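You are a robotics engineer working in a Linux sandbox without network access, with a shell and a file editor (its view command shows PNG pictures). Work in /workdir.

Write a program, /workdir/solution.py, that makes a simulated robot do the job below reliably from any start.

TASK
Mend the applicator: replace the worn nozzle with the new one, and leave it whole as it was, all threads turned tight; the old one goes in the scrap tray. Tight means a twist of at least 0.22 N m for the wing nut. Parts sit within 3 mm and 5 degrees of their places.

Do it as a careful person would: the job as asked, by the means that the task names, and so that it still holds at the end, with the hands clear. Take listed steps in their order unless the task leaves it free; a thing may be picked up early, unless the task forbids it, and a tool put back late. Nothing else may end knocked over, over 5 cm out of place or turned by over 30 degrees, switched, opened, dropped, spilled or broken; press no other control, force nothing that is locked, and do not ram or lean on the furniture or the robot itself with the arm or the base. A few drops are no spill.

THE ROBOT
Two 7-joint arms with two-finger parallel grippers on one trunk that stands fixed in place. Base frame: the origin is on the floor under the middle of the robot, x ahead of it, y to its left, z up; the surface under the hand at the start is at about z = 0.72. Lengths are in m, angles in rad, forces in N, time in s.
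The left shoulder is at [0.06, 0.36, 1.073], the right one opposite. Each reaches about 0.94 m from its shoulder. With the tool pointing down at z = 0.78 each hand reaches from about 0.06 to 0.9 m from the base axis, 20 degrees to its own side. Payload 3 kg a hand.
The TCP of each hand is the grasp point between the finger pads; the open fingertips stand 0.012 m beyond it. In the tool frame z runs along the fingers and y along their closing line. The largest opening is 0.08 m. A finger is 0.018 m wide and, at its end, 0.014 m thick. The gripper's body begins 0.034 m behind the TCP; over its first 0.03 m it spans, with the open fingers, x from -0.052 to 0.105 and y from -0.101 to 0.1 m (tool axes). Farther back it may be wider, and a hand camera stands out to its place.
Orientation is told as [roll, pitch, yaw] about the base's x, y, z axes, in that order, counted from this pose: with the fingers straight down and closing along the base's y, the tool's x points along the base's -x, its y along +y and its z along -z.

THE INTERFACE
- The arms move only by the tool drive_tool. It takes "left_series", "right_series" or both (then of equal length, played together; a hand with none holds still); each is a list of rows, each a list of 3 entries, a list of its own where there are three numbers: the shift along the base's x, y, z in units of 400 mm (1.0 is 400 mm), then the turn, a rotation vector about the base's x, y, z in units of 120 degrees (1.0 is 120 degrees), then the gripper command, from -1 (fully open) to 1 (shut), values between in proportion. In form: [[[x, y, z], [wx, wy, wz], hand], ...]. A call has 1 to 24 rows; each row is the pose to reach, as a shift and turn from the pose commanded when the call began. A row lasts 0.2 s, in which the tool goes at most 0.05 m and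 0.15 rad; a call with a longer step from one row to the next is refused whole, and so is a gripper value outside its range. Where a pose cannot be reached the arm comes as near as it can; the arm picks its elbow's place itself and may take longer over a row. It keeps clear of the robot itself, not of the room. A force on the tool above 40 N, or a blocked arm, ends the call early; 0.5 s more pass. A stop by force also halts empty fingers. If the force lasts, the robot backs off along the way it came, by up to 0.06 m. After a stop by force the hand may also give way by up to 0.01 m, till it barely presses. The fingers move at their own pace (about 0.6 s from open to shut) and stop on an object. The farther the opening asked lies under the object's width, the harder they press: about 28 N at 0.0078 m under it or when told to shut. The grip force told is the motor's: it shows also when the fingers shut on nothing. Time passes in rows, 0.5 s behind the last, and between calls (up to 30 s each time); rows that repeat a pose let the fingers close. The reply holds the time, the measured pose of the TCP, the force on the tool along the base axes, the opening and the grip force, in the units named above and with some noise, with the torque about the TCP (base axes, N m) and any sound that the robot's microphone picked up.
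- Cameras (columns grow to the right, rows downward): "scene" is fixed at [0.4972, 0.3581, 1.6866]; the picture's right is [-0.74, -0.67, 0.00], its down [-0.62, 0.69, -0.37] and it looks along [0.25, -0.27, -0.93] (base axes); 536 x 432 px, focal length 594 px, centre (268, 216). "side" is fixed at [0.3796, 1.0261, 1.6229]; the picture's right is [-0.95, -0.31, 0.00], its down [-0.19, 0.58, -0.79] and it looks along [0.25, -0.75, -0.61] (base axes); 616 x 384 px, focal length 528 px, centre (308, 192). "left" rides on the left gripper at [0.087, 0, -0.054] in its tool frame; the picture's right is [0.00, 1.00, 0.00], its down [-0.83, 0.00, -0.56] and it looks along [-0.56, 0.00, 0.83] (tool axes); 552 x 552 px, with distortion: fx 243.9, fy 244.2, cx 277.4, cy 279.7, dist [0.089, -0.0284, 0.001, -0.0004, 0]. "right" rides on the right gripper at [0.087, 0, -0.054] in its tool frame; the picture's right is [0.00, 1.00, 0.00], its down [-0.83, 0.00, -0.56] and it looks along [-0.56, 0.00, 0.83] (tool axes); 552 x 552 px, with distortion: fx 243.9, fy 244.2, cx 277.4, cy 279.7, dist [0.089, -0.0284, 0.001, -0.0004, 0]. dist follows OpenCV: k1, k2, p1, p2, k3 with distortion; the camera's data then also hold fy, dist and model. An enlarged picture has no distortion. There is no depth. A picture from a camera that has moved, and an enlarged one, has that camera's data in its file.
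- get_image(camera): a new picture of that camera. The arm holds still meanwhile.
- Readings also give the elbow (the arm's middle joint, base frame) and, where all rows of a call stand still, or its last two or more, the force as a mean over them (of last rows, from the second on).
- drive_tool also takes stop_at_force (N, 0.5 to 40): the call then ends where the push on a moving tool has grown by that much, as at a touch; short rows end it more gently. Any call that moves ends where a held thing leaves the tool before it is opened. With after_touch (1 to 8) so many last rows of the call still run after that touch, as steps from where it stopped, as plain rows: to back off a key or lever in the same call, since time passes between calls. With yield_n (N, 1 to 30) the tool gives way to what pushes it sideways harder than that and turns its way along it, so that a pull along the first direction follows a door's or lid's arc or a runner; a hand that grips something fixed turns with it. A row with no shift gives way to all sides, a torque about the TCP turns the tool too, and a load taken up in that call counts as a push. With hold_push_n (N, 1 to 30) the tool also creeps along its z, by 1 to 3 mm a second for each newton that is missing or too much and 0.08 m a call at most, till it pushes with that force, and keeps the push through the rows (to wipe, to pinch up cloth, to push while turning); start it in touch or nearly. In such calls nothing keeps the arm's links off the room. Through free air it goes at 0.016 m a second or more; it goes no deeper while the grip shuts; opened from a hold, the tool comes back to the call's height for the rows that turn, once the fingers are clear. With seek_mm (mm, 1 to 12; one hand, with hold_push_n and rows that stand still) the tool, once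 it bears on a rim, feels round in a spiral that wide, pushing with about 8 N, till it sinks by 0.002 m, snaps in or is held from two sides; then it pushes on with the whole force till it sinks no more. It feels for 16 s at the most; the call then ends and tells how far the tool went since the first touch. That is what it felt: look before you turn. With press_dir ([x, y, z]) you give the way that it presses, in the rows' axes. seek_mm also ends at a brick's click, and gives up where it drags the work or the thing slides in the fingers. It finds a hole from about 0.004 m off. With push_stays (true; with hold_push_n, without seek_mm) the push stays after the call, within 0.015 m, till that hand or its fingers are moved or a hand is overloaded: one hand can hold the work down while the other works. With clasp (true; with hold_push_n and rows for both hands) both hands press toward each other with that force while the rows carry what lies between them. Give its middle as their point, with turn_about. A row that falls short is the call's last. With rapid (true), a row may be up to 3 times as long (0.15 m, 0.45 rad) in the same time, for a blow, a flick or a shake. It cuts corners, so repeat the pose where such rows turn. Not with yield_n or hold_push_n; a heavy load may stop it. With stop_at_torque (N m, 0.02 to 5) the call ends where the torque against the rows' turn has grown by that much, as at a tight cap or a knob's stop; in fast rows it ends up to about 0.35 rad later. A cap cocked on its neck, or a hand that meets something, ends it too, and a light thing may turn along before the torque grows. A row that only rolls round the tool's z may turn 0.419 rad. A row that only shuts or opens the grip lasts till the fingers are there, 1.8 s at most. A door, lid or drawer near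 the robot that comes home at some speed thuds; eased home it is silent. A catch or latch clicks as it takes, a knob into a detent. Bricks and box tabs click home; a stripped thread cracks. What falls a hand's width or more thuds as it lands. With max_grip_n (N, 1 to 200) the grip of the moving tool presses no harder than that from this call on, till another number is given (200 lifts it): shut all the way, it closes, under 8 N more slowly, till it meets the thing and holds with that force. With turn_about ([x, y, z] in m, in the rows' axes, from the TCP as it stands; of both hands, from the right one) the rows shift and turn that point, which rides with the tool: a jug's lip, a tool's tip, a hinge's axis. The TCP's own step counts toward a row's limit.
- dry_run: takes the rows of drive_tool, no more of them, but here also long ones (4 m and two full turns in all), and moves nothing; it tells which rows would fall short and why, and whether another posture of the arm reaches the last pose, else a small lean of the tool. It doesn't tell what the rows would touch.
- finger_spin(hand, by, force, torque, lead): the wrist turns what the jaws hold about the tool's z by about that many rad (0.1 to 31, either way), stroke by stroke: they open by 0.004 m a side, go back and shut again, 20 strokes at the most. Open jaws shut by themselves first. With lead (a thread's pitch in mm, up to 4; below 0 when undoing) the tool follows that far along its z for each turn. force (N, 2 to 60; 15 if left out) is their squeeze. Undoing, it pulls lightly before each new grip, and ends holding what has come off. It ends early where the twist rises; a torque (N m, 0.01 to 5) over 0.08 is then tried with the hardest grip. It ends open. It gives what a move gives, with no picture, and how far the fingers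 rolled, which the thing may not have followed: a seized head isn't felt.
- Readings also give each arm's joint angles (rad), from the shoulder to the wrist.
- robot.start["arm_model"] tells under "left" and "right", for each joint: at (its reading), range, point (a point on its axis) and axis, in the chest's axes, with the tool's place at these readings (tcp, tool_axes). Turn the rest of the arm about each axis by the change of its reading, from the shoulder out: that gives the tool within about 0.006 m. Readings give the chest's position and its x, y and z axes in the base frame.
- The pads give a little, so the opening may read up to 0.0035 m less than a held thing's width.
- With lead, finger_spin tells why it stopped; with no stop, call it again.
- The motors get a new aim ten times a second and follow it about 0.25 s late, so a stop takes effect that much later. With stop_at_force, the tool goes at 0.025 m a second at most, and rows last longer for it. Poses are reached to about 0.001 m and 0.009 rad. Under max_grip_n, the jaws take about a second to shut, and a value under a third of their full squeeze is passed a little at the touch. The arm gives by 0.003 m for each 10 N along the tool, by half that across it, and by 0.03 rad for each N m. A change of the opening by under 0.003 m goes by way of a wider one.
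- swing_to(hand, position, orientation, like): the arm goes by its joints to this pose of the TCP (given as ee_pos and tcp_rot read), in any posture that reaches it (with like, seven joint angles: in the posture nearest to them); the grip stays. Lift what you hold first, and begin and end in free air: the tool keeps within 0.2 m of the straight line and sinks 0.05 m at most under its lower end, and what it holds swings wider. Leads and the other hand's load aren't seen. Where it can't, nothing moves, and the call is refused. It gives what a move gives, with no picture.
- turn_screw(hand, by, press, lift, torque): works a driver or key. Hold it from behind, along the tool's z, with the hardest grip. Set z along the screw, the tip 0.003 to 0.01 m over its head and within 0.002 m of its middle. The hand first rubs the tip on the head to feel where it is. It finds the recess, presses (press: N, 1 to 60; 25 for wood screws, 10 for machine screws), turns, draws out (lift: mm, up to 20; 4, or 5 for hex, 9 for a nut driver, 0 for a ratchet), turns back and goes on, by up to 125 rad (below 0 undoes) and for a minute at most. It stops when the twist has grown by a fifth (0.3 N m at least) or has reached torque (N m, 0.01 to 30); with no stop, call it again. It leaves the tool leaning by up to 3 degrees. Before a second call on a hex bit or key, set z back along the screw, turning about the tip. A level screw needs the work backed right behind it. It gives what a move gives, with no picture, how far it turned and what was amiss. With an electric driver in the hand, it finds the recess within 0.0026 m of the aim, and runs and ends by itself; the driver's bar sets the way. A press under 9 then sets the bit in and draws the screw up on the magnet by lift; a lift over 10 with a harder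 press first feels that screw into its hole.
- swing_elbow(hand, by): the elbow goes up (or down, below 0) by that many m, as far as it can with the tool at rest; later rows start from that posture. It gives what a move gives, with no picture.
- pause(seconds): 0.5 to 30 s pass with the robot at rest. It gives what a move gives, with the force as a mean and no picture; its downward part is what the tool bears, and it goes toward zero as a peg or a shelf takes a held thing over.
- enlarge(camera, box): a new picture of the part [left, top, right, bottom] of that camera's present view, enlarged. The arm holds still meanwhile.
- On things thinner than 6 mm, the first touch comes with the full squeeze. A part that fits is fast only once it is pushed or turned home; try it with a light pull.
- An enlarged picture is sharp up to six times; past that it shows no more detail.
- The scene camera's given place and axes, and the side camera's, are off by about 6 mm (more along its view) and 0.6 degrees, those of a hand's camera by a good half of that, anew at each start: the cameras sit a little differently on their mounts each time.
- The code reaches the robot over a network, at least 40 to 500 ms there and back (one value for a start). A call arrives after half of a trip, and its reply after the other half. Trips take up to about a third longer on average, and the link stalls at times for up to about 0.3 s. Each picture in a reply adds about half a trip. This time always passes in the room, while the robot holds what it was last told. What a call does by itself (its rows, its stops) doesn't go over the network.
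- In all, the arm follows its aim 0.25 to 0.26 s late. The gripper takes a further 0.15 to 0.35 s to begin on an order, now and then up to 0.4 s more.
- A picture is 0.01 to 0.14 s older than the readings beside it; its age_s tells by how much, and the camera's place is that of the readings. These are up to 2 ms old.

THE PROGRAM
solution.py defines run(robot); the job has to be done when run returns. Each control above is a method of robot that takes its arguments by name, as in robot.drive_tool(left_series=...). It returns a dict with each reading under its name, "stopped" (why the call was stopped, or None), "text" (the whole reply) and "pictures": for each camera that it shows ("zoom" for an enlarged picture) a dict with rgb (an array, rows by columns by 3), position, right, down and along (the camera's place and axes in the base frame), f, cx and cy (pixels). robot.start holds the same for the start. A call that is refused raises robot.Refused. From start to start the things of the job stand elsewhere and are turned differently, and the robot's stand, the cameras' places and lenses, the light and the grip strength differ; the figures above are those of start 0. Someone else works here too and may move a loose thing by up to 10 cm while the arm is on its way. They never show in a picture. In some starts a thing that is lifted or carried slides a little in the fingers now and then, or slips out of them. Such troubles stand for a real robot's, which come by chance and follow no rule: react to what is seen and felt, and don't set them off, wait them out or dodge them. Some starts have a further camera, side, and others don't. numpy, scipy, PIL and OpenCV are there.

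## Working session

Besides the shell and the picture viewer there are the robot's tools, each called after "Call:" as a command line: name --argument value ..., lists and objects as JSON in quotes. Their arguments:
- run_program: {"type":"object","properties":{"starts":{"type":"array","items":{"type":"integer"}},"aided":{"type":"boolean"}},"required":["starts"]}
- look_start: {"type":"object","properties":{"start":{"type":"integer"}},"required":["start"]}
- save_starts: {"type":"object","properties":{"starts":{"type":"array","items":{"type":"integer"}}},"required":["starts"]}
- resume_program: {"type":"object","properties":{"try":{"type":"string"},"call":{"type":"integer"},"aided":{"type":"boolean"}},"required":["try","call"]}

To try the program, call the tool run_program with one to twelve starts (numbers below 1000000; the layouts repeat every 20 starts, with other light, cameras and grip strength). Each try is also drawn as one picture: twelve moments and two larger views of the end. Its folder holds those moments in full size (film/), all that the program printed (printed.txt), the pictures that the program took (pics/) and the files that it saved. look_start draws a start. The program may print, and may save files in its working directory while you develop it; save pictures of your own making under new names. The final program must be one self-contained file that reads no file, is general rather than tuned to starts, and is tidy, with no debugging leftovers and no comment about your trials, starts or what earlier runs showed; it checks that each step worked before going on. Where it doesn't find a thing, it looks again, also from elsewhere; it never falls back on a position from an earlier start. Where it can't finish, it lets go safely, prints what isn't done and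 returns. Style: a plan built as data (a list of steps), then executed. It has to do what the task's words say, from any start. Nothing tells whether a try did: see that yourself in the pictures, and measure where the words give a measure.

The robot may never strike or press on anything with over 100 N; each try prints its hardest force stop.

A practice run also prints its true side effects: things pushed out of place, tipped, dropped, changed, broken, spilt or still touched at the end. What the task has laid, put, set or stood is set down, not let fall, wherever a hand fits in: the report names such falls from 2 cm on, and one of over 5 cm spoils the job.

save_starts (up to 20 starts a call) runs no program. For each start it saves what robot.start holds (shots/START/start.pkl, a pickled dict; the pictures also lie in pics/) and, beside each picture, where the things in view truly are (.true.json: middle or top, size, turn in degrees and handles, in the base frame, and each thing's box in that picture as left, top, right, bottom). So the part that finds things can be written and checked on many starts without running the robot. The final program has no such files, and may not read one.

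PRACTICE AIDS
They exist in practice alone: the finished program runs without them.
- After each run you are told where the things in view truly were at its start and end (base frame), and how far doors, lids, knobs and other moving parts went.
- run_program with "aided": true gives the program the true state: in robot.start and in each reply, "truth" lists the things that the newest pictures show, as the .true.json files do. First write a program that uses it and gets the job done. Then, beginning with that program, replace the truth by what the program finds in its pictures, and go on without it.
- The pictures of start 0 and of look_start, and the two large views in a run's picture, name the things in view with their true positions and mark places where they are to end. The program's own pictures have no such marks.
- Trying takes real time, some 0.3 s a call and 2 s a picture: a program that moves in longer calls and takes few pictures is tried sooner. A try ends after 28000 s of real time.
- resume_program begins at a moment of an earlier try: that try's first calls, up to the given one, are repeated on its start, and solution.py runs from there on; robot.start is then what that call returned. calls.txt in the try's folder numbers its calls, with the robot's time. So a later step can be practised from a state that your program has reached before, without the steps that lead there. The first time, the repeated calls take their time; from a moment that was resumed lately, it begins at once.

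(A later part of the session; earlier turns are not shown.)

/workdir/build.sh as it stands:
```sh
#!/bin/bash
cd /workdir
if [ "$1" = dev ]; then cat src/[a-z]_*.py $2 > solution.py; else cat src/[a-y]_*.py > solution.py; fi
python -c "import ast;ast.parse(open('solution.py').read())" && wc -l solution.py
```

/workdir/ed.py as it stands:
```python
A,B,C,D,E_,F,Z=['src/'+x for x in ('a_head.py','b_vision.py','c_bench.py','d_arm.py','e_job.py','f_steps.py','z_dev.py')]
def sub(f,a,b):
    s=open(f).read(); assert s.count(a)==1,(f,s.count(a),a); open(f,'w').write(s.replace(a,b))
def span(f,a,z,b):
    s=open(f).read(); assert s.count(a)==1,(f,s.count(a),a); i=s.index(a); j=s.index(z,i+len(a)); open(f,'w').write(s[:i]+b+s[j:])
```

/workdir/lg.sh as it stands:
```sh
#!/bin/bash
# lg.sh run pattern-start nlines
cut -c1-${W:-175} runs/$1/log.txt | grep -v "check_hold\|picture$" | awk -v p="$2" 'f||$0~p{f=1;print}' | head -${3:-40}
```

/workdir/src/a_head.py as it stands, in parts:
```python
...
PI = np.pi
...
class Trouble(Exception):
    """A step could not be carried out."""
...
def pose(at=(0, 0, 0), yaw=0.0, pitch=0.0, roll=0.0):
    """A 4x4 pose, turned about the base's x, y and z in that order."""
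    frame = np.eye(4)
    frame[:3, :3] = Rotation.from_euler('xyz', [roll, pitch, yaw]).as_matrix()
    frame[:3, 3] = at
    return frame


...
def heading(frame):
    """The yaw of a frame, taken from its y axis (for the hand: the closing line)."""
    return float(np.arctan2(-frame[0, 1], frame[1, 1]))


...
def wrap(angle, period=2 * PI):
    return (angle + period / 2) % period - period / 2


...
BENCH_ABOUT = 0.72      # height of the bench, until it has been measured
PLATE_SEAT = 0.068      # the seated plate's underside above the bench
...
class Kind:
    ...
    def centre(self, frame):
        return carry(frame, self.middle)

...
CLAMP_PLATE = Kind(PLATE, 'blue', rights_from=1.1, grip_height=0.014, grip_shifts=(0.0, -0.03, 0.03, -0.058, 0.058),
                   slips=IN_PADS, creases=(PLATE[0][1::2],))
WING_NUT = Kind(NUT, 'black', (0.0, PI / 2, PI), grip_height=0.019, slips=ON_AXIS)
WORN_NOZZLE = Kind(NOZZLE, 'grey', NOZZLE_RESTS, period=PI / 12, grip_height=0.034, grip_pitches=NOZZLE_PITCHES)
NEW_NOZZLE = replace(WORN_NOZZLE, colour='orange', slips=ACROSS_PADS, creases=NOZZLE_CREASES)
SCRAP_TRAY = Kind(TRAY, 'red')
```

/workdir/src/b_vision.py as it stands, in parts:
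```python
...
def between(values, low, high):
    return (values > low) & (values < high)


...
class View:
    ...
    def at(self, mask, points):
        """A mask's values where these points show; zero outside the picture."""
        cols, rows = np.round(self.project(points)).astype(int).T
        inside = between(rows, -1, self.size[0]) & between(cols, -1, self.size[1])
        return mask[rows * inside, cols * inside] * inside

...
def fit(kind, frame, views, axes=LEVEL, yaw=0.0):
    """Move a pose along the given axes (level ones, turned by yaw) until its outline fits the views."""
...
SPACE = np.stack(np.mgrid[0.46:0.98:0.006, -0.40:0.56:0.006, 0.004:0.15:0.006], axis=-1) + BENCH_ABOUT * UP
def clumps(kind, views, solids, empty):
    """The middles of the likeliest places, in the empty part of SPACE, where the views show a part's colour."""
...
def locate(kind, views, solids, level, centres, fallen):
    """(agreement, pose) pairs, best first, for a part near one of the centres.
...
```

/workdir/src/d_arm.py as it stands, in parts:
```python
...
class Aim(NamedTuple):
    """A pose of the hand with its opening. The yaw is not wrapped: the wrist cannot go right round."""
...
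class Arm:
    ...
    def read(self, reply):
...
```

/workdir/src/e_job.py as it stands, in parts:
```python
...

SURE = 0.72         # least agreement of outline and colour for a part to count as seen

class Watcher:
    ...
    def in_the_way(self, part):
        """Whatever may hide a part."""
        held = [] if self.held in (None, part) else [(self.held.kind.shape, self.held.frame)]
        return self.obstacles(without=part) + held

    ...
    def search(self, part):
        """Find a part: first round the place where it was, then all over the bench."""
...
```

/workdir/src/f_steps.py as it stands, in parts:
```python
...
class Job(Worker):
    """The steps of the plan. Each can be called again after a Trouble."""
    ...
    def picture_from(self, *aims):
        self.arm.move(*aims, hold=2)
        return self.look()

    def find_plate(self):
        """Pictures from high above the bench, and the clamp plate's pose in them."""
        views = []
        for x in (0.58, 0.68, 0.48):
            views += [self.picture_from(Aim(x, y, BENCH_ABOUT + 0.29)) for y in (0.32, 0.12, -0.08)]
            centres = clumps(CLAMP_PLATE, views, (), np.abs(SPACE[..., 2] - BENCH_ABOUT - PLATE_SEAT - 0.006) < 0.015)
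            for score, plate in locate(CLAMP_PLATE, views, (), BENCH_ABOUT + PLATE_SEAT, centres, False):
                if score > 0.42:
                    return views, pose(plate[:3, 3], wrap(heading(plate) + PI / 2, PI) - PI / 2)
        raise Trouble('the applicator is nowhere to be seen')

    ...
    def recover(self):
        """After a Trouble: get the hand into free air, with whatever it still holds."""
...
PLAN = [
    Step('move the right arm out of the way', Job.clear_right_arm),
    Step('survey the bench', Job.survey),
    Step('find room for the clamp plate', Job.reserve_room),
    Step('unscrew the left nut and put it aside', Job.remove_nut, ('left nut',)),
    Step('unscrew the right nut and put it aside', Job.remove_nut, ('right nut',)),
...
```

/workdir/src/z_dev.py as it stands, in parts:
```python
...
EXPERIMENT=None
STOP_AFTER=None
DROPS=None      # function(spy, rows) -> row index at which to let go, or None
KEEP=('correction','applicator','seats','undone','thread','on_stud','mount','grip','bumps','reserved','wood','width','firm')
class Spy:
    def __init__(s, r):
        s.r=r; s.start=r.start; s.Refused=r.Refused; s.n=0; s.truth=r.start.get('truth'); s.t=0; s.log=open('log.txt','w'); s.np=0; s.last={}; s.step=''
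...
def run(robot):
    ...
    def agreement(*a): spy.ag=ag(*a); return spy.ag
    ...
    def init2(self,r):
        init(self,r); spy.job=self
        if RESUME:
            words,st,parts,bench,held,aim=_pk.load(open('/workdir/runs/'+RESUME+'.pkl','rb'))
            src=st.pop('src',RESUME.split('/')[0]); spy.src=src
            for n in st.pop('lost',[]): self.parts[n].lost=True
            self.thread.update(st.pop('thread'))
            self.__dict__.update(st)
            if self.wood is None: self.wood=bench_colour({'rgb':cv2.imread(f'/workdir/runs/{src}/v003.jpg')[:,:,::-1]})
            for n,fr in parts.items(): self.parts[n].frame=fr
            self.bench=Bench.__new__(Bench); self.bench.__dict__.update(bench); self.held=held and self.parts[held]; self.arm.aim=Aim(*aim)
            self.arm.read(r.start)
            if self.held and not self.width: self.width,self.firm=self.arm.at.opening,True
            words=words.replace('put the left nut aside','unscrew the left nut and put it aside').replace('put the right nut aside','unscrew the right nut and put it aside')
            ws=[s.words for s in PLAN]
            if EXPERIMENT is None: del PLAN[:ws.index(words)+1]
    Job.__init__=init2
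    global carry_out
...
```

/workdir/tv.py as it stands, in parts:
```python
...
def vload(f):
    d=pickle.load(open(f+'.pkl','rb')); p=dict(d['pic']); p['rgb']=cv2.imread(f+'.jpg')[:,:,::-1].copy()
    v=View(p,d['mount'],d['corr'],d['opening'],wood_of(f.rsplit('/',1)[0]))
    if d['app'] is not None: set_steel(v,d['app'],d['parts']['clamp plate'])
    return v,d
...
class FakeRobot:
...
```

View /workdir/m.png

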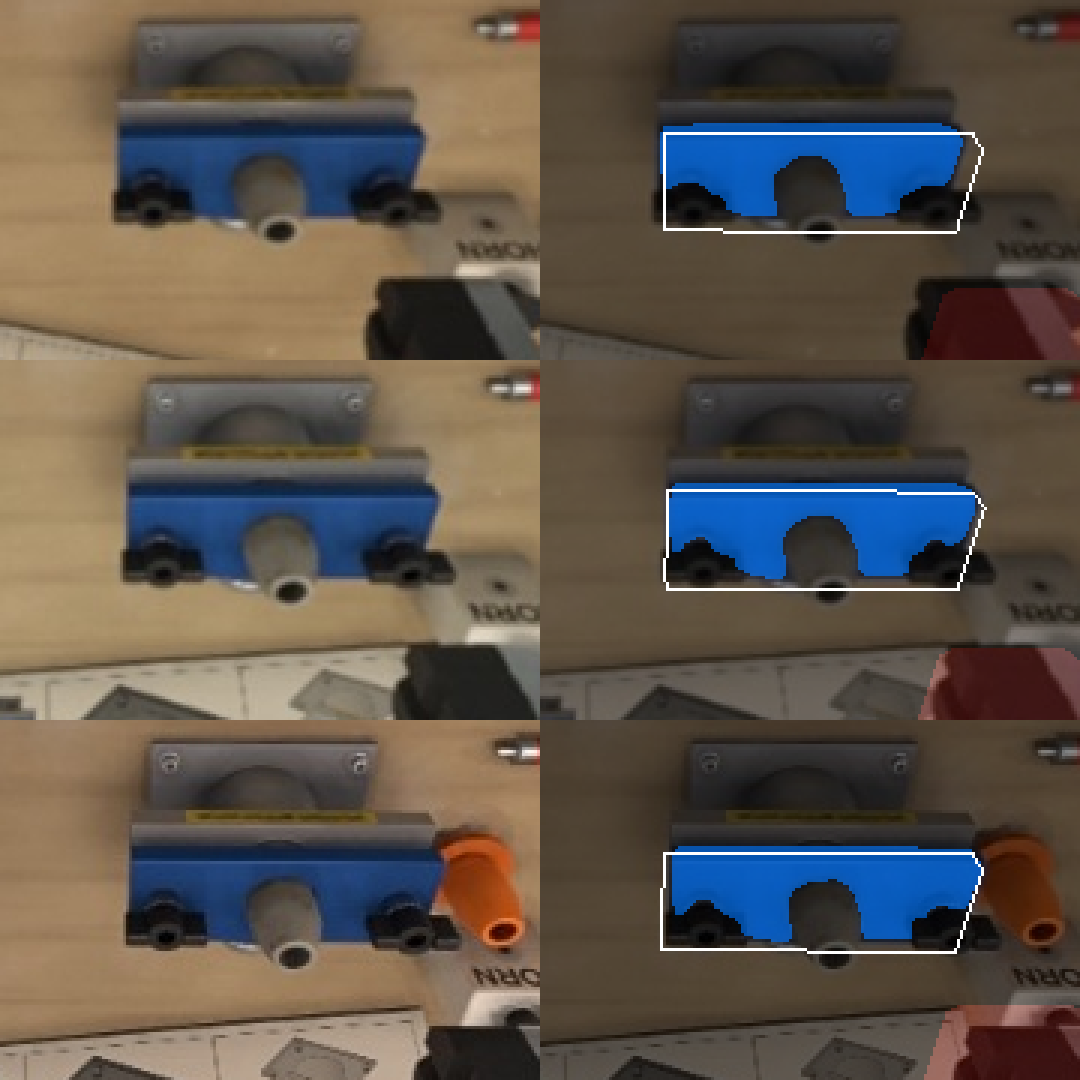

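```bash
cd /workdir && python - <<'EOF'
from ed import *
span(F,"        views = []\n        for x in (0.58","        raise Trouble('the applicator is nowhere","""        views, plain = [], replace(CLAMP_PLATE, creases=())
        height = BENCH_ABOUT + PLATE_SEAT
        for x in (0.58, 0.68, 0.48):
            views += [self.picture_from(Aim(x, y, BENCH_ABOUT + 0.29)) for y in (0.32, 0.12, -0.08)]
            centres = clumps(plain, views, (), between(SPACE[..., 2] - height, -0.009, 0.021))
            for score, plate in locate(plain, views, (), height, centres, False):
                if score > 0.48:
                    return views, pose(plate[:3, 3], wrap(heading(plate) + PI / 2, PI) - PI / 2)
""")
EOF
cat > t9.py <<'EOF'
exec(open('tv.py').read())
from collections import defaultdict
K={'clamp plate':CLAMP_PLATE,'new nozzle':NEW_NOZZLE,'worn nozzle':WORN_NOZZLE,'left nut':WING_NUT,'right nut':WING_NUT,'scrap tray':SCRAP_TRAY}
def job_of(run,d):
    j=Job(FakeRobot(int(re.search(r'start(\d+)',run).group(1)))); j.applicator=d['app']
    for n,fr in d['parts'].items(): j.parts[n].frame=fr
    j.held=d['held'] and j.parts[d['held']]
    return j
def truth_of(d,n,c):
    T=[t for t in d['truth'] if t['name']==('wing nut' if 'nut' in n else n)]
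    return min(T,key=lambda t:np.linalg.norm(t['centre']-c)) if T else None
if __name__=='__main__':
  res=defaultdict(list)
  for run in sys.argv[1:]:
    for l in open(f'runs/{run}/log.txt'):
        m=re.match(r'\[(\d+) \d+s\] confirm (\w+) (.*?) at ',l)
        if not m: continue
        f=f'runs/{run}/v{int(m.group(1)):03d}'
        if not glob.glob(f+'.pkl'): continue
        v,d=vload(f); n=m.group(3)
        if d['app'] is None: continue
        j=job_of(run,d); p=j.parts[n]; fr=fit(p.kind,p.frame,[v]); a=agreement(p.kind,fr,[v],j.in_the_way(p))
        c=p.kind.centre(fr); t=truth_of(d,n,c); e=np.linalg.norm((c-t['centre'])[:2])*1000 if t else 0
        e0=np.linalg.norm((p.kind.centre(p.frame)-t['centre'])[:2])*1000 if t else 0
        there=e0<8 and (t is None or t['tilt']<5)
        res[n.split()[-1] if 'nut' in n else n,there].append((round(float(a),2),round(float(e),1),f[5:]))
  for k,r in res.items():
    r.sort(); print(k,len(r),'agree',np.percentile([x[0] for x in r],[0,10,50,100]),'err',np.percentile([x[1] for x in r],[50,90,100])); print('   ',r[:4] if k[1] else r[-4:], sorted(r,key=lambda x:-x[1])[:2] if k[1] else '')
EOF
python t9.py 015_start1 015_start10 015_start11 015_start15 015_start16 015_start8 $(cd runs; ls -d 017*)
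```

```text
('nut', True) 57 agree [0.82  0.876 0.92  0.95 ] err [0.9 1.3 1.7]
    [(0.82, 1.4, '017_start9/v131'), (0.86, 0.8, '017_start17/v126'), (0.87, 0.3, '017_start17/v075'), (0.87, 1.0, '015_start15/v188')] [(0.92, 1.7, '015_start15/v211'), (0.82, 1.4, '017_start9/v131')]
('clamp plate', True) 56 agree [0.92 0.93 0.95 0.98] err [0.7  1.35 1.7 ]
    [(0.92, 0.3, '017_start4/v192'), (0.92, 0.5, '015_start10/v194'), (0.92, 0.6, '015_start16/v185'), (0.92, 0.8, '017_start3/v187')] [(0.98, 1.7, '015_start1/v143'), (0.95, 1.6, '017_start6/v180')]
('scrap tray', True) 15 agree [0.95 0.96 0.96 0.98] err [1.3 2.1 2.2]
    [(0.95, 2.1, '017_start14/v151'), (0.96, 0.4, '017_start6/v152'), (0.96, 0.9, '015_start10/v150'), (0.96, 0.9, '017_start4/v152')] [(0.97, 2.2, '017_start7/v155'), (0.95, 2.1, '017_start14/v151')]
('worn nozzle', True) 15 agree [0.9   0.928 0.97  0.98 ] err [0.9  1.86 2.9 ]
    [(0.9, 0.5, '015_start8/v157'), (0.92, 1.9, '017_start6/v158'), (0.94, 2.9, '017_start14/v157'), (0.95, 0.5, '017_start17/v154')] [(0.94, 2.9, '017_start14/v157'), (0.92, 1.9, '017_start6/v158')]
('new nozzle', True) 24 agree [0.94 0.96 0.97 0.99] err [0.85 1.61 2.3 ]
    [(0.94, 0.2, '015_start8/v160'), (0.95, 2.3, '015_start16/v158'), (0.96, 0.3, '015_start10/v158'), (0.96, 0.5, '017_start3/v159')] [(0.95, 2.3, '015_start16/v158'), (0.97, 2.2, '015_start16/v170')]
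('clamp plate', np.False_) 7 agree [0.   0.   0.01 0.92] err [ 65.8 180.1 180.1]
    [(0.01, 59.2, '015_start8/v175'), (0.08, 70.5, '017_start4/v175'), (0.9, 3.9, '015_start8/v177'), (0.92, 1.3, '017_start4/v177')] 
('nut', np.False_) 2 agree [0.01  0.015 0.035 0.06 ] err [ 56.55  92.11 101.  ]
    [(0.01, 12.1, '017_start12/v076'), (0.06, 101.0, '017_start4/v228')] 
('new nozzle', np.False_) 4 agree [0.    0.003 0.33  0.69 ] err [33.75 60.99 64.5 ]
    [(0.0, 52.8, '017_start2/v159'), (0.01, 64.5, '017_start19/v179'), (0.65, 14.7, '017_start19/v191'), (0.69, 6.4, '017_start19/v193')] 
```

```bash
cd /workdir && sed -i 's/^SURE = 0.72 /SURE = 0.75 /' src/e_job.py && ls runs/015_start1/state* runs/015_start11/state* runs/017_start12/state* runs/017_start4/state* runs/017_start19/state* runs/017_start5/state* | tr '\n' ' '; cat > exp/r.py <<'EOF'
RESUME='015_start1/state143'
STOP_AFTER='put the worn nozzle in the scrap tray'
EOF
./build.sh dev exp/r.py
```

```text
runs/015_start1/state001.pkl runs/015_start1/state026.pkl runs/015_start1/state071.pkl runs/015_start1/state078.pkl runs/015_start1/state122.pkl runs/015_start1/state129.pkl runs/015_start1/state143.pkl runs/015_start1/state167.pkl runs/015_start1/state169.pkl runs/015_start1/state170.pkl runs/015_start11/state001.pkl runs/015_start11/state026.pkl runs/015_start11/state071.pkl runs/015_start11/state078.pkl runs/015_start11/state122.pkl runs/015_start11/state129.pkl runs/015_start11/state143.pkl runs/015_start11/state156.pkl runs/015_start11/state172.pkl runs/015_start11/state173.pkl runs/015_start11/state176.pkl runs/015_start11/state177.pkl runs/017_start12/state001.pkl runs/017_start12/state026.pkl runs/017_start12/state071.pkl runs/017_start12/state086.pkl runs/017_start12/state088.pkl runs/017_start12/state089.pkl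 runs/017_start19/state001.pkl runs/017_start19/state026.pkl runs/017_start19/state071.pkl runs/017_start19/state079.pkl runs/017_start19/state123.pkl runs/017_start19/state149.pkl runs/017_start19/state163.pkl runs/017_start19/state177.pkl runs/017_start19/state200.pkl runs/017_start19/state202.pkl runs/017_start19/state209.pkl runs/017_start4/state001.pkl runs/017_start4/state026.pkl runs/017_start4/state071.pkl runs/017_start4/state079.pkl runs/017_start4/state123.pkl runs/017_start4/state130.pkl runs/017_start4/state144.pkl runs/017_start4/state158.pkl runs/017_start4/state173.pkl runs/017_start4/state192.pkl runs/017_start4/state214.pkl runs/017_start4/state216.pkl runs/017_start4/state246.pkl runs/017_start4/state248.pkl runs/017_start4/state249.pkl runs/017_start5/state001.pkl runs/017_start5/state026.pkl runs/017_start5/state071.pkl runs/017_start5/state078.pkl runs/017_start5/state122.pkl runs/017_start5/state129.pkl runs/017_start5/state202.pkl runs/017_start5/state204.pkl runs/017_start5/state205.pkl 1731 solution.py
```

Call:
resume_program --try "015_start1" --call 143 --aided true

```text
start 1: the program ran to its end; ended at 368 s after 16 calls; force stops 0; side effects: none; picture: runs/018_start1/film.png
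truly, at the start (base frame, m): new nozzle middle [0.671, 0.253, 0.75], turned 94.0 degrees; clamp plate middle [0.735, 0.25, 0.794], turned -90.0 degrees; wing nut middle [0.735, 0.306, 0.813], turned -90.0 degrees; wing nut middle [0.735, 0.194, 0.813], turned -90.0 degrees; worn nozzle middle [0.735, 0.25, 0.803], turned -90.0 degrees; scrap top [0.718, -0.011, 0.724], turned -116.0 degrees; green plug middle [0.621, 0.395, 0.727], turned 1.0 degrees; scrap tray middle [0.718, -0.011, 0.735], turned -116.0 degrees; blue plug middle [0.657, 0.455, 0.727], turned 1.0 degrees; red plug middle [0.693, 0.395, 0.727], turned 1.0 degrees; white plug middle [0.729, 0.455, 0.727], turned 1.0 degrees
truly, at the end (base frame, m): new nozzle middle [0.671, 0.253, 0.75], turned 94.0 degrees; clamp plate middle [0.601, 0.12, 0.726], turned -90.0 degrees; wing nut middle [0.602, 0.31, 0.733], turned -21.0 degrees; wing nut middle [0.6, -0.09, 0.733], turned -67.0 degrees; worn nozzle middle [0.717, -0.011, 0.754], turned -90.0 degrees; scrap top [0.718, -0.011, 0.724], turned -116.0 degrees; green plug middle [0.621, 0.395, 0.727], turned 1.0 degrees; red plug middle [0.693, 0.395, 0.727], turned 1.0 degrees; blue plug middle [0.657, 0.455, 0.727], turned 1.0 degrees; white plug middle [0.729, 0.455, 0.727], turned 1.0 degrees
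```

```bash
cd /workdir && python - <<'EOF'
from ed import *
sub(Z,"STOP_AFTER=None\n","STOP_AFTER=None\nLOST=None\nFIRST=None\nCALL=None\n")
sub(Z,"""            if EXPERIMENT is None: del PLAN[:ws.index(words)+1]
""","""            if EXPERIMENT is None: del PLAN[:ws.index(FIRST) if FIRST else ws.index(words)+1]
            if LOST:
                self.arm.aim=self.arm.at; self.held=None; p=self.parts[LOST]; p.lost=True; p.frame=pose(self.arm.at[:3],heading(p.frame)); spy.n=CALL
                self.on_stud.discard(LOST); self.recover()
""")
EOF
cat > exp/r.py <<'EOF'
RESUME='015_start1/state143'; LOST='worn nozzle'; CALL=149
STOP_AFTER='put the worn nozzle in the scrap tray'
EOF
./build.sh dev exp/r.py
```

```text
1737 solution.py
```

Call:
resume_program --try "015_start1" --call 149 --aided true

```text
start 1: the program ran to its end; ended at 448 s after 37 calls; force stops 0; side effects: none; picture: runs/019_start1/film.png
truly, at the start (base frame, m): new nozzle middle [0.671, 0.253, 0.75], turned 94.0 degrees; clamp plate middle [0.735, 0.25, 0.794], turned -90.0 degrees; wing nut middle [0.735, 0.306, 0.813], turned -90.0 degrees; wing nut middle [0.735, 0.194, 0.813], turned -90.0 degrees; worn nozzle middle [0.735, 0.25, 0.803], turned -90.0 degrees; scrap top [0.718, -0.011, 0.724], turned -116.0 degrees; green plug middle [0.621, 0.395, 0.727], turned 1.0 degrees; scrap tray middle [0.718, -0.011, 0.735], turned -116.0 degrees; blue plug middle [0.657, 0.455, 0.727], turned 1.0 degrees; red plug middle [0.693, 0.395, 0.727], turned 1.0 degrees; white plug middle [0.729, 0.455, 0.727], turned 1.0 degrees
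truly, at the end (base frame, m): new nozzle middle [0.671, 0.253, 0.75], turned 94.0 degrees; clamp plate middle [0.601, 0.12, 0.726], turned -90.0 degrees; wing nut middle [0.602, 0.31, 0.733], turned -21.0 degrees; wing nut middle [0.6, -0.09, 0.733], turned -67.0 degrees; worn nozzle middle [0.718, -0.012, 0.754], turned -89.0 degrees; scrap top [0.718, -0.011, 0.724], turned -116.0 degrees; green plug middle [0.621, 0.395, 0.727], turned 1.0 degrees; red plug middle [0.693, 0.395, 0.727], turned 1.0 degrees; blue plug middle [0.657, 0.455, 0.727], turned 1.0 degrees; white plug middle [0.729, 0.455, 0.727], turned 1.0 degrees
```

```bash
cd /workdir && W=260 ./lg.sh 019_start1 "." 90
```

```text
[150 352s]   drive 1  [0.7215, -0.0157, 0.8011] [0.002, 0.002, -1.047] F [-0.4, 0.0, 1.1] T 0.01 w 0.0483 
[151 355s]   drive 9 {'stop_at_force': 15} [0.7189, -0.0137, 0.8393] [0.0, 0.002, -1.047] F [1.4, 0.2, 0.2] T -0.01 w 0.0483 
[151 355s] ===== put the worn nozzle in the scrap tray
[152 356s]   drive 2  [0.72, -0.0162, 0.9104] [0.0, 0.002, -1.047] F [-0.1, -0.2, -0.7] T 0.0 w 0.0483 
[153 361s]   drive 21  [0.7013, -0.0468, 0.9098] [0.002, 0.0, 1.035] F [0.0, -0.2, 0.5] T -0.01 w 0.0801 
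[155 365s]   drive 16  [0.6875, -0.0005, 0.91] [0.0, -0.003, -0.417] F [-0.1, 0.1, 0.3] T -0.01 w 0.0801 
[157 369s]   drive 16  [0.732, 0.0187, 0.9103] [0.0, -0.002, -1.871] F [0.5, 0.6, 0.2] T -0.01 w 0.0801 
[159 373s]   drive 16  [0.7534, -0.021, 0.909] [0.0, 0.0, 2.969] F [0.1, 0.2, 0.0] T 0.02 w 0.0801 
[160 373s] sightings worn nozzle 15.2s [(0.93, [0.721, -0.016, 0.756], 0), (0.93, [0.721, -0.016, 0.756], 0), (0.93, [0.721, -0.016, 0.756], 0), (0.93, [0.721, -0.016, 0.756], 0), (0.93, [0.721, -0.016, 0.756], 0)]
[161 391s]   drive 6  [0.735, -0.0191, 0.8387] [0.0, 0.0, 2.969] F [0.2, -0.1, 0.7] T -0.01 w 0.0801 
[163 395s]   drive 16  [0.7251, -0.0015, 0.836] [0.0, -0.002, -1.869] F [0.7, -0.3, 0.5] T 0.0 w 0.0801 
[165 399s]   drive 16  [0.7083, -0.0093, 0.8364] [-0.004, -0.005, -0.422] F [-0.4, 0.4, -1.0] T -0.01 w 0.0801 
[167 404s]   drive 16  [0.7133, -0.0267, 0.8359] [-0.002, 0.0, 1.035] F [-0.3, 0.5, -0.3] T 0.01 w 0.0801 
[168 404s] sightings worn nozzle 15.2s [(0.94, [0.721, -0.015, 0.755], 0), (0.94, [0.721, -0.015, 0.755], 0), (0.94, [0.721, -0.015, 0.755], 0), (0.94, [0.721, -0.015, 0.755], 0), (0.94, [0.721, -0.015, 0.755], 0)]
[168 404s] examine True worn nozzle at [ 0.7213 -0.0153  0.7551] yaw -89.7 lean 0.0 | err [ 0.3 -0.3  1.1] true yaw -104.0 tilt 0   
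[168 404s] search  worn nozzle at [ 0.7213 -0.0153  0.7551] yaw -89.7 lean 0.0 | err [ 0.3 -0.3  1.1] true yaw -104.0 tilt 0   
[168 404s] best_move worn nozzle 0.5s cost 0.1 w 0.032 [ 0.721 -0.015  0.759] [-60.0, 0.0, -0.0] -> [ 0.719 -0.015  0.758] [-60.0, 0.0, 0.0] tilt 0
[169 424s]   drive 20  [0.7213, -0.014, 0.8132] [0.0, 0.002, -1.042] F [-0.6, 0.0, -0.1] T -0.01 w 0.0489 
[170 424s] confirm True worn nozzle at [ 0.721  -0.0154  0.7551] yaw -89.9 lean 0.0 | err [-0.  -0.4  1.1] true yaw -104.0 tilt 0 agree 0.98  
[171 426s]   drive 1  [0.7213, -0.0151, 0.8134] [0.0, 0.002, -1.042] F [-0.3, -0.1, 0.3] T -0.01 w 0.0489 
[172 429s]   drive 11 {'stop_at_force': 5} [0.7226, -0.0146, 0.7594] [0.002, 0.002, -1.042] F [0.3, -0.2, -0.5] T 0.03 w 0.0489 
[173 430s]   drive 1  [0.7223, -0.0151, 0.7594] [0.0, 0.002, -1.042] F [-0.1, -1.4, 0.1] T -0.02 w 0.0308 
[175 432s]   drive 7 {'stop_at_force': 12} [0.7214, -0.016, 0.7873] [0.0, 0.002, -1.042] F [-0.2, 0.4, -0.6] T 0.02 w 0.0308 
[175 432s] take  worn nozzle at [ 0.7214 -0.016   0.783 ] yaw -89.7 lean 0.1 | err [ 0.4 -1.   0. ] true yaw -104.0 tilt 0  inhand [  0.   -0.  -34.8] 
[175 432s] best_move worn nozzle 0.0s cost 0.0 w 0.031 [ 0.721 -0.016  0.787] [-60.0, 0.0, -0.0] -> [ 0.719 -0.015  0.759] [-60.0, 0.0, 0.0] tilt 0
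[176 434s]   drive 3  [0.7172, -0.0162, 0.804] [0.002, -0.002, -1.051] F [-0.4, -0.6, -0.6] T 0.0 w 0.0308 
[177 435s]   drive 2  [0.7181, -0.0151, 0.8039] [0.002, -0.002, -1.051] F [0.5, 0.1, -0.6] T 0.02 w 0.0308 
[178 435s] confirm True scrap tray at [ 0.7182 -0.012   0.7353] yaw 63.7 lean 0.0 | err [ 0.2 -1.   0.3] true yaw -116.0 tilt 0 agree 0.97  
[178 435s] best_move worn nozzle 0.0s cost 0.0 w 0.031 [ 0.718 -0.015  0.804] [-60.0, -0.0, 0.0] -> [ 0.718 -0.012  0.759] [-45.0, 0.0, 0.0] tilt 0
[179 437s]   drive 6  [0.7183, -0.0102, 0.7904] [0.0, -0.002, -0.791] F [0.0, -0.1, -0.7] T 0.03 w 0.0308 
[180 438s]   drive 2  [0.7175, -0.0118, 0.784] [0.0, -0.002, -0.782] F [-0.8, -0.6, -0.4] T 0.01 w 0.0308 
[180 438s] check_grip  worn nozzle at [ 0.7175 -0.0118  0.7797] yaw -74.8 lean 0.1 | err [ 0.5 -0.8  0.7] true yaw -89.0 tilt 0  inhand [  0.   -0.  -34.8] 
[181 439s]   drive 1  [0.7183, -0.0116, 0.7748] [0.0, -0.002, -0.782] F [-0.7, 0.3, -0.3] T -0.01 w 0.0308 
[182 442s]   drive 14 {'stop_at_force': 4} [0.7181, -0.0123, 0.7592] [0.0, 0.0, -0.782] F [0.5, -0.8, -0.1] T 0.01 w 0.0308 ["stopped in row 10 (left hand): the force on the tool changed by as much as was asked; the commanded pose now lies on the row's line, a
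[183 443s]   drive 1  [0.718, -0.0123, 0.7592] [0.0, 0.0, -0.782] F [0.5, 0.2, 0.1] T 0.0 w 0.0483 
[183 443s] release  worn nozzle at [ 0.7181 -0.0123  0.7549] yaw -74.8 lean 0.0 | err [ 0.1 -0.3  0.9] true yaw -89.0 tilt 0   
[184 444s]   drive 4  [0.7179, -0.0134, 0.8145] [0.0, 0.0, -0.782] F [-0.2, 0.5, 0.2] T 0.0 w 0.0483 
[185 444s] confirm True worn nozzle at [ 0.7175 -0.0126  0.7548] yaw -75.9 lean 0.0 | err [-0.5 -0.6  0.8] true yaw -89.0 tilt 0 agree 0.98  
[185 444s] ===== withdraw the hand
[186 448s]   drive 14  [0.507, 0.3103, 1.0218] [-0.005, -0.002, -0.002] F [0.2, -0.2, -0.2] T -0.02 w 0.0802 
```

```bash
cd /workdir && cat > exp/r.py <<'EOF'
RESUME='017_start12/state071'; LOST='left nut'; CALL=72; FIRST='unscrew the left nut and put it aside'
STOP_AFTER=FIRST
EOF
sed -i "s/words=words.replace('put the left nut aside'/words=words.replace('unscrew the left nut and put it aside','unscrew the left nut').replace('put the left nut aside'/" src/z_dev.py; sed -i "s/words=words.replace('unscrew the left nut and put it aside','unscrew the left nut')/words=words/" src/z_dev.py
./build.sh dev exp/r.py
```

```text
1737 solution.py
```

Call:
resume_program --try "017_start12" --call 72 --aided true

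```text
start 12: the program ran to its end; ended at 648 s after 149 calls; force stops 0; side effects: none; picture: runs/020_start12/film.png
truly, at the start (base frame, m): new nozzle middle [0.609, 0.124, 0.75], turned 159.0 degrees; clamp plate middle [0.735, 0.2, 0.794], turned -90.0 degrees; wing nut middle [0.735, 0.256, 0.813], turned -90.0 degrees; wing nut middle [0.735, 0.144, 0.813], turned -90.0 degrees; worn nozzle middle [0.735, 0.2, 0.803], turned -90.0 degrees; scrap top [0.67, -0.148, 0.724], turned -94.0 degrees; green plug middle [0.621, 0.345, 0.727], turned 1.0 degrees; blue plug middle [0.657, 0.405, 0.727], turned 1.0 degrees; red plug middle [0.693, 0.345, 0.727], turned 1.0 degrees; white plug middle [0.729, 0.405, 0.727], turned 1.0 degrees; scrap tray middle [0.67, -0.148, 0.735], turned -94.0 degrees
truly, at the end (base frame, m): new nozzle middle [0.609, 0.124, 0.75], turned 159.0 degrees; clamp plate middle [0.735, 0.2, 0.794], turned -90.0 degrees; wing nut middle [0.639, -0.021, 0.733], turned -94.0 degrees; wing nut middle [0.735, 0.144, 0.813], turned -90.0 degrees; worn nozzle middle [0.735, 0.2, 0.804], turned -90.0 degrees; scrap top [0.67, -0.148, 0.724], turned -94.0 degrees; green plug middle [0.621, 0.345, 0.727], turned 1.0 degrees; blue plug middle [0.657, 0.405, 0.727], turned 1.0 degrees; red plug middle [0.693, 0.345, 0.727], turned 1.0 degrees; white plug middle [0.729, 0.405, 0.727], turned 1.0 degrees
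unscrew the left nut and put it aside: the hand met something on its way down
unscrew the left nut and put it aside: a move was stopped (stopped in row 12 (left hand): the held thing left the tool; the commanded pose is now the measured one)
the left nut slipped out of the fingers
```

```bash
cd /workdir && W=230 ./lg.sh 020_start12 "sightings" 90
```

```text
[83 224s] sightings left nut 12.4s [(0.87, [0.611, 0.25, 0.729], 90), (0.87, [0.611, 0.25, 0.729], 90), (0.85, [0.61, 0.25, 0.73], 90), (0.85, [0.61, 0.25, 0.73], 90), (0.83, [0.61, 0.25, 0.73], 92)]
[84 240s]   drive 8  [0.6099, 0.251, 0.7882] [0.002, 0.0, -2.995] F [0.9, -0.5, 0.1] T 0.0 w 0.08 
[86 245s]   drive 16  [0.6096, 0.2486, 0.8183] [0.002, -0.003, -1.55] F [0.1, -0.2, 0.1] T -0.02 w 0.08 
[88 250s]   drive 16  [0.6111, 0.2488, 0.7887] [0.0, 0.0, -0.096] F [-0.3, -0.4, 0.2] T -0.01 w 0.08 
[90 255s]   drive 16  [0.6112, 0.251, 0.8186] [-0.002, 0.004, 1.354] F [-0.3, -0.6, -0.3] T -0.02 w 0.08 
[91 255s] sightings left nut 8.5s [(0.91, [0.611, 0.25, 0.729], 90), (0.91, [0.611, 0.25, 0.729], 90), (0.89, [0.611, 0.25, 0.73], 90), (0.89, [0.611, 0.25, 0.73], 90), (0.87, [0.611, 0.25, 0.729], 88)]
[91 255s] examine True left nut at [0.6106 0.2498 0.7293] yaw 83.2 lean 90.0 | err [-0.4  0.8  0.3] true yaw -7.0 tilt 90   
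[91 255s] search  left nut at [0.6106 0.2498 0.7293] yaw 83.2 lean 90.0 | err [-0.4  0.8  0.3] true yaw -7.0 tilt 90   
[91 255s] best_move left nut 0.4s cost 9.8 w 0.025 [0.611 0.25  0.737] [-187.0, 35.0, 0.0] -> [ 0.61  -0.     0.737] [45.0, 35.0, 0.0] tilt 90
[92 270s]   drive 23  [0.6114, 0.2502, 0.8188] [-0.002, 0.314, -1.019] F [0.4, -0.7, -0.2] T 0.01 w 0.0615 
[93 276s]   drive 22  [0.6106, 0.2495, 0.7919] [0.002, 0.613, 3.023] F [0.0, 1.4, -0.6] T 0.0 w 0.0428 
[94 276s] confirm True left nut at [0.6091 0.2495 0.7293] yaw 82.3 lean 90.0 | err [-1.9  0.5  0.3] true yaw -7.0 tilt 90 agree 0.88  
[95 278s]   drive 1  [0.6094, 0.2488, 0.7919] [0.002, 0.613, 3.012] F [-0.2, -0.7, -0.3] T 0.01 w 0.0428 
[96 281s]   drive 11 {'stop_at_force': 5} [0.6093, 0.2489, 0.7472] [-0.003, 0.604, 3.011] F [-0.3, -0.3, -0.2] T -0.02 w 0.0428 
[96 281s] take TROUBLE the hand met something on its way down
[97 283s]   drive 1  [0.6094, 0.2487, 0.7474] [-0.002, 0.604, 3.011] F [0.0, -0.6, -0.4] T -0.03 w 0.0597 
[98 286s]   drive 9 {'stop_at_force': 15} [0.6089, 0.2493, 0.788] [-0.002, 0.604, 3.011] F [-0.7, -0.2, -1.1] T 0.0 w 0.0597 
[99 287s]   drive 4  [0.6091, 0.2499, 0.9116] [-0.002, 0.602, 3.01] F [0.7, -0.2, -0.5] T 0.0 w 0.0597 
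[100 290s]   drive 11  [0.6436, 0.2545, 0.9093] [0.002, 0.005, -3.004] F [0.3, -0.1, 0.1] T 0.0 w 0.0795 
[102 296s]   drive 16  [0.6082, 0.2855, 0.9099] [0.003, -0.002, -1.546] F [0.3, -0.5, 0.0] T 0.04 w 0.0795 
[104 300s]   drive 16  [0.5735, 0.2539, 0.9106] [0.002, -0.002, -0.099] F [0.5, 0.0, -0.2] T 0.01 w 0.0795 
[106 305s]   drive 16  [0.6015, 0.2143, 0.91] [0.004, 0.002, 1.351] F [-0.5, 0.2, -1.0] T 0.01 w 0.0795 
[107 305s] sightings left nut 9.0s [(0.86, [0.611, 0.25, 0.729], 90), (0.86, [0.611, 0.25, 0.729], 90), (0.84, [0.61, 0.25, 0.73], 90), (0.83, [0.61, 0.25, 0.73], 90), (0.83, [0.61, 0.25, 0.73], 86)]
[108 318s]   drive 8  [0.6116, 0.2502, 0.8177] [0.004, 0.002, 1.351] F [-0.3, 0.1, 0.1] T 0.0 w 0.0795 
[110 323s]   drive 16  [0.6106, 0.2493, 0.7883] [0.002, 0.003, -0.096] F [0.1, -0.2, -0.1] T -0.01 w 0.0795 
[112 328s]   drive 16  [0.6107, 0.2493, 0.8184] [-0.005, -0.002, -1.55] F [0.3, 0.3, -0.7] T -0.02 w 0.0795 
[114 333s]   drive 16  [0.6101, 0.2504, 0.788] [0.002, -0.002, -2.995] F [-1.1, 0.2, 0.2] T -0.03 w 0.0795 
[115 333s] sightings left nut 7.9s [(0.91, [0.611, 0.25, 0.729], 90), (0.91, [0.611, 0.25, 0.729], 90), (0.89, [0.611, 0.25, 0.729], 90), (0.89, [0.611, 0.25, 0.729], 90), (0.88, [0.611, 0.25, 0.729], 89)]
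[115 333s] examine True left nut at [0.6105 0.2497 0.7293] yaw 83.1 lean 90.0 | err [-0.5  0.7  0.3] true yaw -7.0 tilt 90   
[115 333s] search  left nut at [0.6105 0.2497 0.7293] yaw 83.1 lean 90.0 | err [-0.5  0.7  0.3] true yaw -7.0 tilt 90   
[115 333s] best_move left nut 0.4s cost 10.1 w 0.031 [0.612 0.248 0.734] [-29.0, 0.0, 0.0] -> [ 0.609 -0.002  0.734] [-113.0, 0.0, 0.0] tilt 90
[116 348s]   drive 24  [0.6125, 0.248, 0.7887] [0.002, -0.002, -0.513] F [-0.8, -0.1, 0.1] T -0.01 w 0.0524 
[117 348s] confirm True left nut at [0.6104 0.2497 0.7293] yaw 83.1 lean 90.0 | err [-0.6  0.7  0.3] true yaw -7.0 tilt 90 agree 0.92  
[118 350s]   drive 1  [0.6125, 0.2479, 0.7887] [0.002, -0.002, -0.513] F [0.0, 0.4, -0.5] T 0.02 w 0.0524 
[119 353s]   drive 11 {'stop_at_force': 5} [0.6119, 0.248, 0.7338] [0.002, -0.002, -0.513] F [-0.1, -0.9, -0.1] T 0.0 w 0.0524 
[120 355s]   drive 1  [0.6118, 0.2481, 0.7339] [0.002, -0.002, -0.513] F [1.2, 0.5, 0.0] T 0.02 w 0.0251 
[121 357s]   drive 7 {'stop_at_force': 12} [0.611, 0.2479, 0.7639] [0.002, 0.0, -0.513] F [-0.4, -0.9, -1.0] T -0.01 w 0.025 
[121 357s] best_move left nut 0.1s cost 8.3 w 0.025 [0.611 0.248 0.764] [-29.0, 0.0, 0.0] -> [ 0.609 -0.002  0.734] [-113.0, -0.0, 0.0] tilt 90
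[122 361s]   drive 16  [0.6113, 0.1936, 0.8361] [-0.001, 0.0, -0.817] F [0.3, -0.8, -0.3] T 0.0 w 0.0 ['stopped in row 12 (left hand): the held thing left the tool; the commanded pose is now the measured one']
[122 361s] take TROUBLE a move was stopped (stopped in row 12 (left hand): the held thing left the tool; the commanded pose is now the measured one)
[123 362s]   drive 1  [0.611, 0.1948, 0.8361] [-0.001, 0.0, -0.815] F [0.2, -0.2, -0.2] T -0.02 w 0.034 
[124 365s]   drive 9 {'stop_at_force': 15} [0.6106, 0.1947, 0.8761] [-0.001, 0.0, -0.815] F [-1.0, -0.1, -0.8] T 0.0 w 0.034 
[125 366s]   drive 1  [0.6102, 0.1946, 0.9106] [-0.001, 0.0, -0.815] F [-0.3, -0.2, 0.1] T 0.03 w 0.034 
[126 371s]   drive 20  [0.5993, 0.1615, 0.9103] [-0.002, 0.002, 1.259] F [-0.1, -0.4, 0.0] T -0.01 w 0.0799 
[128 376s]   drive 16  [0.5749, 0.2025, 0.9099] [-0.003, 0.0, -0.194] F [0.1, 0.4, -0.3] T 0.0 w 0.0799 
[130 381s]   drive 16  [0.6127, 0.2317, 0.91] [-0.003, 0.0, -1.642] F [-0.4, 0.1, -1.2] T 0.01 w 0.0799 
[132 386s]   drive 16  [0.6454, 0.1979, 0.9105] [0.0, -0.002, -3.091] F [0.0, 0.1, 0.7] T 0.0 w 0.0799 
[133 386s] sightings left nut 10.1s [(0.86, [0.657, 0.131, 0.729], 90), (0.84, [0.657, 0.131, 0.73], 90), (0.82, [0.657, 0.131, 0.729], 81), (0.71, [0.655, 0.135, 0.731], 56), (0.7, [0.658, 0.135, 0.732], 90)]
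[134 400s]   drive 8  [0.6553, 0.1317, 0.8069] [0.004, 0.003, 3.114] F [0.1, 0.5, 0.4] T 0.01 w 0.0799 
[136 405s]   drive 16  [0.6566, 0.131, 0.8557] [0.0, -0.005, -1.717] F [0.3, 0.1, -0.6] T 0.01 w 0.0799 
[138 410s]   drive 16  [0.6576, 0.1317, 0.8176] [-0.002, -0.002, -0.267] F [-0.3, 0.9, -0.3] T 0.01 w 0.0799 
[140 415s]   drive 16  [0.6569, 0.1316, 0.8348] [0.003, 0.005, 1.182] F [-0.5, -0.3, -0.1] T -0.02 w 0.0799 
[141 415s] sightings left nut 10.6s [(0.88, [0.657, 0.131, 0.729], 90), (0.88, [0.657, 0.131, 0.729], 90), (0.85, [0.657, 0.131, 0.73], 90), (0.85, [0.657, 0.131, 0.73], 90), (0.84, [0.657, 0.131, 0.73], 90)]
[141 415s] examine True left nut at [0.6572 0.1308 0.7293] yaw 57.6 lean 90.0 | err [-0.8  0.8  0.3] true yaw -32.0 tilt 90   
[141 415s] search  left nut at [0.6572 0.1308 0.7293] yaw 57.6 lean 90.0 | err [-0.8  0.8  0.3] true yaw -32.0 tilt 90   
[141 415s] best_move left nut 0.7s cost 24.1 w 0.031 [0.66  0.131 0.736] [-10.0, -12.0, 0.0] -> [ 0.632 -0.019  0.736] [22.0, -12.0, -0.0] tilt 90
[142 432s]   drive 17  [0.6599, 0.1301, 0.7912] [0.0, -0.21, -0.174] F [-1.0, 0.7, 0.1] T 0.0 w 0.053 
[143 432s] confirm True left nut at [0.6562 0.1306 0.7293] yaw 57.0 lean 90.0 | err [-1.8  0.6  0.3] true yaw -32.0 tilt 90 agree 0.93  
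[144 434s]   drive 1  [0.6591, 0.1305, 0.7913] [0.0, -0.209, -0.183] F [-0.5, 0.1, 0.1] T 0.02 w 0.053 
[145 437s]   drive 12 {'stop_at_force': 5} [0.6585, 0.131, 0.7365] [0.0, -0.211, -0.185] F [-0.4, 0.2, 0.2] T 0.03 w 0.053 
[146 439s]   drive 1  [0.6584, 0.1312, 0.7361] [0.0, -0.209, -0.183] F [-0.4, 0.6, 1.1] T -0.01 w 0.0255 
[147 441s]   drive 7 {'stop_at_force': 12} [0.659, 0.1311, 0.7661] [0.0, -0.209, -0.183] F [0.1, -0.3, -0.2] T -0.03 w 0.0255 
[147 441s] best_move left nut 0.1s cost 7.6 w 0.025 [0.659 0.131 0.766] [-10.0, -12.0, 0.0] -> [ 0.632 -0.019  0.736] [22.0, -12.0, 0.0] tilt 90
[148 446s]   drive 17  [0.6308, -0.0183, 0.7868] [0.0, -0.208, 0.391] F [0.9, -0.1, -0.6] T -0.01 w 0.0255 
[149 447s]   drive 2  [0.6314, -0.018, 0.7713] [0.0, -0.208, 0.389] F [0.3, 0.1, 0.4] T -0.01 w 0.0255 
[149 447s] check_grip  left nut at [ 0.6293 -0.0193  0.7645] yaw 89.9 lean 90.0 | err [ 1.3 -0.3  0.5] true yaw 22.0 tilt 90  inhand [ -8.5 -12.2  -5.1] 
[150 449s]   drive 1  [0.6316, -0.0183, 0.7621] [-0.002, -0.208, 0.389] F [0.0, -0.1, 0.1] T -0.01 w 0.0255 
[151 453s]   drive 24 {'stop_at_force': 4} [0.6324, -0.0189, 0.736] [0.0, -0.208, 0.389] F [0.4, -0.5, 0.9] T 0.0 w 0.0254 ["stopped in row 15 (left hand): the force on the tool changed by as much as was asked; the commanded pose 
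[152 454s]   drive 1  [0.6324, -0.019, 0.736] [0.0, -0.208, 0.389] F [-0.2, 1.0, 0.2] T -0.01 w 0.0422 
[152 454s] release  left nut at [ 0.6303 -0.0202  0.7292] yaw 89.9 lean 90.0 | err [ 1.3 -0.2  0.2] true yaw 22.0 tilt 90   
[153 456s]   drive 4  [0.6333, -0.0194, 0.789] [0.0, -0.208, 0.389] F [-0.6, 0.5, 0.6] T -0.01 w 0.0422 
[154 459s]   drive 11  [0.6312, -0.0206, 0.788] [0.003, -0.003, 0.969] F [0.8, -0.3, -0.5] T 0.0 w 0.0799 
[156 464s]   drive 16  [0.6315, -0.0211, 0.7885] [0.0, 0.002, -0.489] F [-0.3, -0.5, -0.3] T 0.0 w 0.0799 
[158 469s]   drive 16  [0.6301, -0.0214, 0.7884] [-0.002, 0.0, -1.936] F [-0.1, 0.9, 0.3] T 0.05 w 0.0799 
[160 474s]   drive 16  [0.6295, -0.0192, 0.7881] [0.004, 0.002, 2.896] F [-0.2, -1.1, 0.2] T -0.02 w 0.0799 
[161 474s] sightings left nut 12.3s [(0.9, [0.629, -0.02, 0.729], 90), (0.9, [0.629, -0.02, 0.729], 90), (0.87, [0.629, -0.02, 0.729], 90), (0.87, [0.629, -0.02, 0.729], 90), (0.86, [0.629, -0.02, 0.729], 89)]
[161 474s] examine True left nut at [ 0.6295 -0.0199  0.7293] yaw 112.1 lean 90.0 | err [0.5 0.1 0.3] true yaw 22.0 tilt 90   
[161 474s] best_move left nut 1.0s cost 6.4 w 0.025 [ 0.629 -0.02   0.734] [22.0, 0.0, 0.0] -> [ 0.63  -0.02   0.734] [45.0, 0.0, 0.0] tilt 90
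[162 493s]   drive 17  [0.6294, -0.0199, 0.7888] [0.002, -0.002, -1.499] F [0.1, -0.3, 0.2] T -0.01 w 0.0611 
[163 498s]   drive 17  [0.6298, -0.0204, 0.7893] [-0.003, 0.002, 0.389] F [0.1, -1.3, 0.7] T -0.05 w 0.043 
[164 498s] confirm True left nut at [ 0.6293 -0.0197  0.7293] yaw 111.7 lean 90.0 | err [0.3 0.3 0.3] true yaw 22.0 tilt 90 agree 0.90  
[165 500s]   drive 1  [0.6291, -0.0198, 0.7895] [-0.004, 0.002, 0.379] F [1.4, -0.7, -0.3] T 0.01 w 0.043 
[166 503s]   drive 12 {'stop_at_force': 5} [0.6284, -0.0203, 0.7349] [-0.003, 0.002, 0.381] F [-0.4, -0.1, 0.2] T 0.0 w 0.043 
[167 505s]   drive 1  [0.629, -0.0196, 0.735] [0.0, -0.004, 0.381] F [0.8, 0.9, 0.5] T -0.02 w 0.0257 
[168 508s]   drive 7 {'stop_at_force': 12} [0.6294, -0.0195, 0.7645] [0.002, -0.004, 0.381] F [-0.3, -0.2, 0.2] T 0.01 w 0.0223 
[168 508s] best_move left nut 0.1s cost 6.3 w 0.026 [ 0.629 -0.02   0.764] [22.0, -0.0, 0.0] -> [ 0.63  -0.02   0.735] [45.0, -0.0, -0.0] tilt 90
[169 510s]   drive 7  [0.6302, -0.0197, 0.7703] [0.0, -0.003, 0.782] F [-0.1, 0.8, -0.8] T 0.0 w 0.0223 
[170 512s]   drive 2  [0.6302, -0.0197, 0.7703] [0.0, -0.003, 0.78] F [-0.4, -0.4, -0.5] T -0.02 w 0.0223 
[170 512s] check_grip  left nut at [ 0.6302 -0.0197  0.7646] yaw 134.7 lean 90.0 | err [ 2.2  0.3 12.6] true yaw 47.0 tilt 91  inhand [ -0.  -12.8  -5.7] 
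[171 513s]   drive 1  [0.63, -0.021, 0.7609] [0.002, -0.004, 0.789] F [-1.0, 0.3, 0.4] T 0.0 w 0.0223 
```

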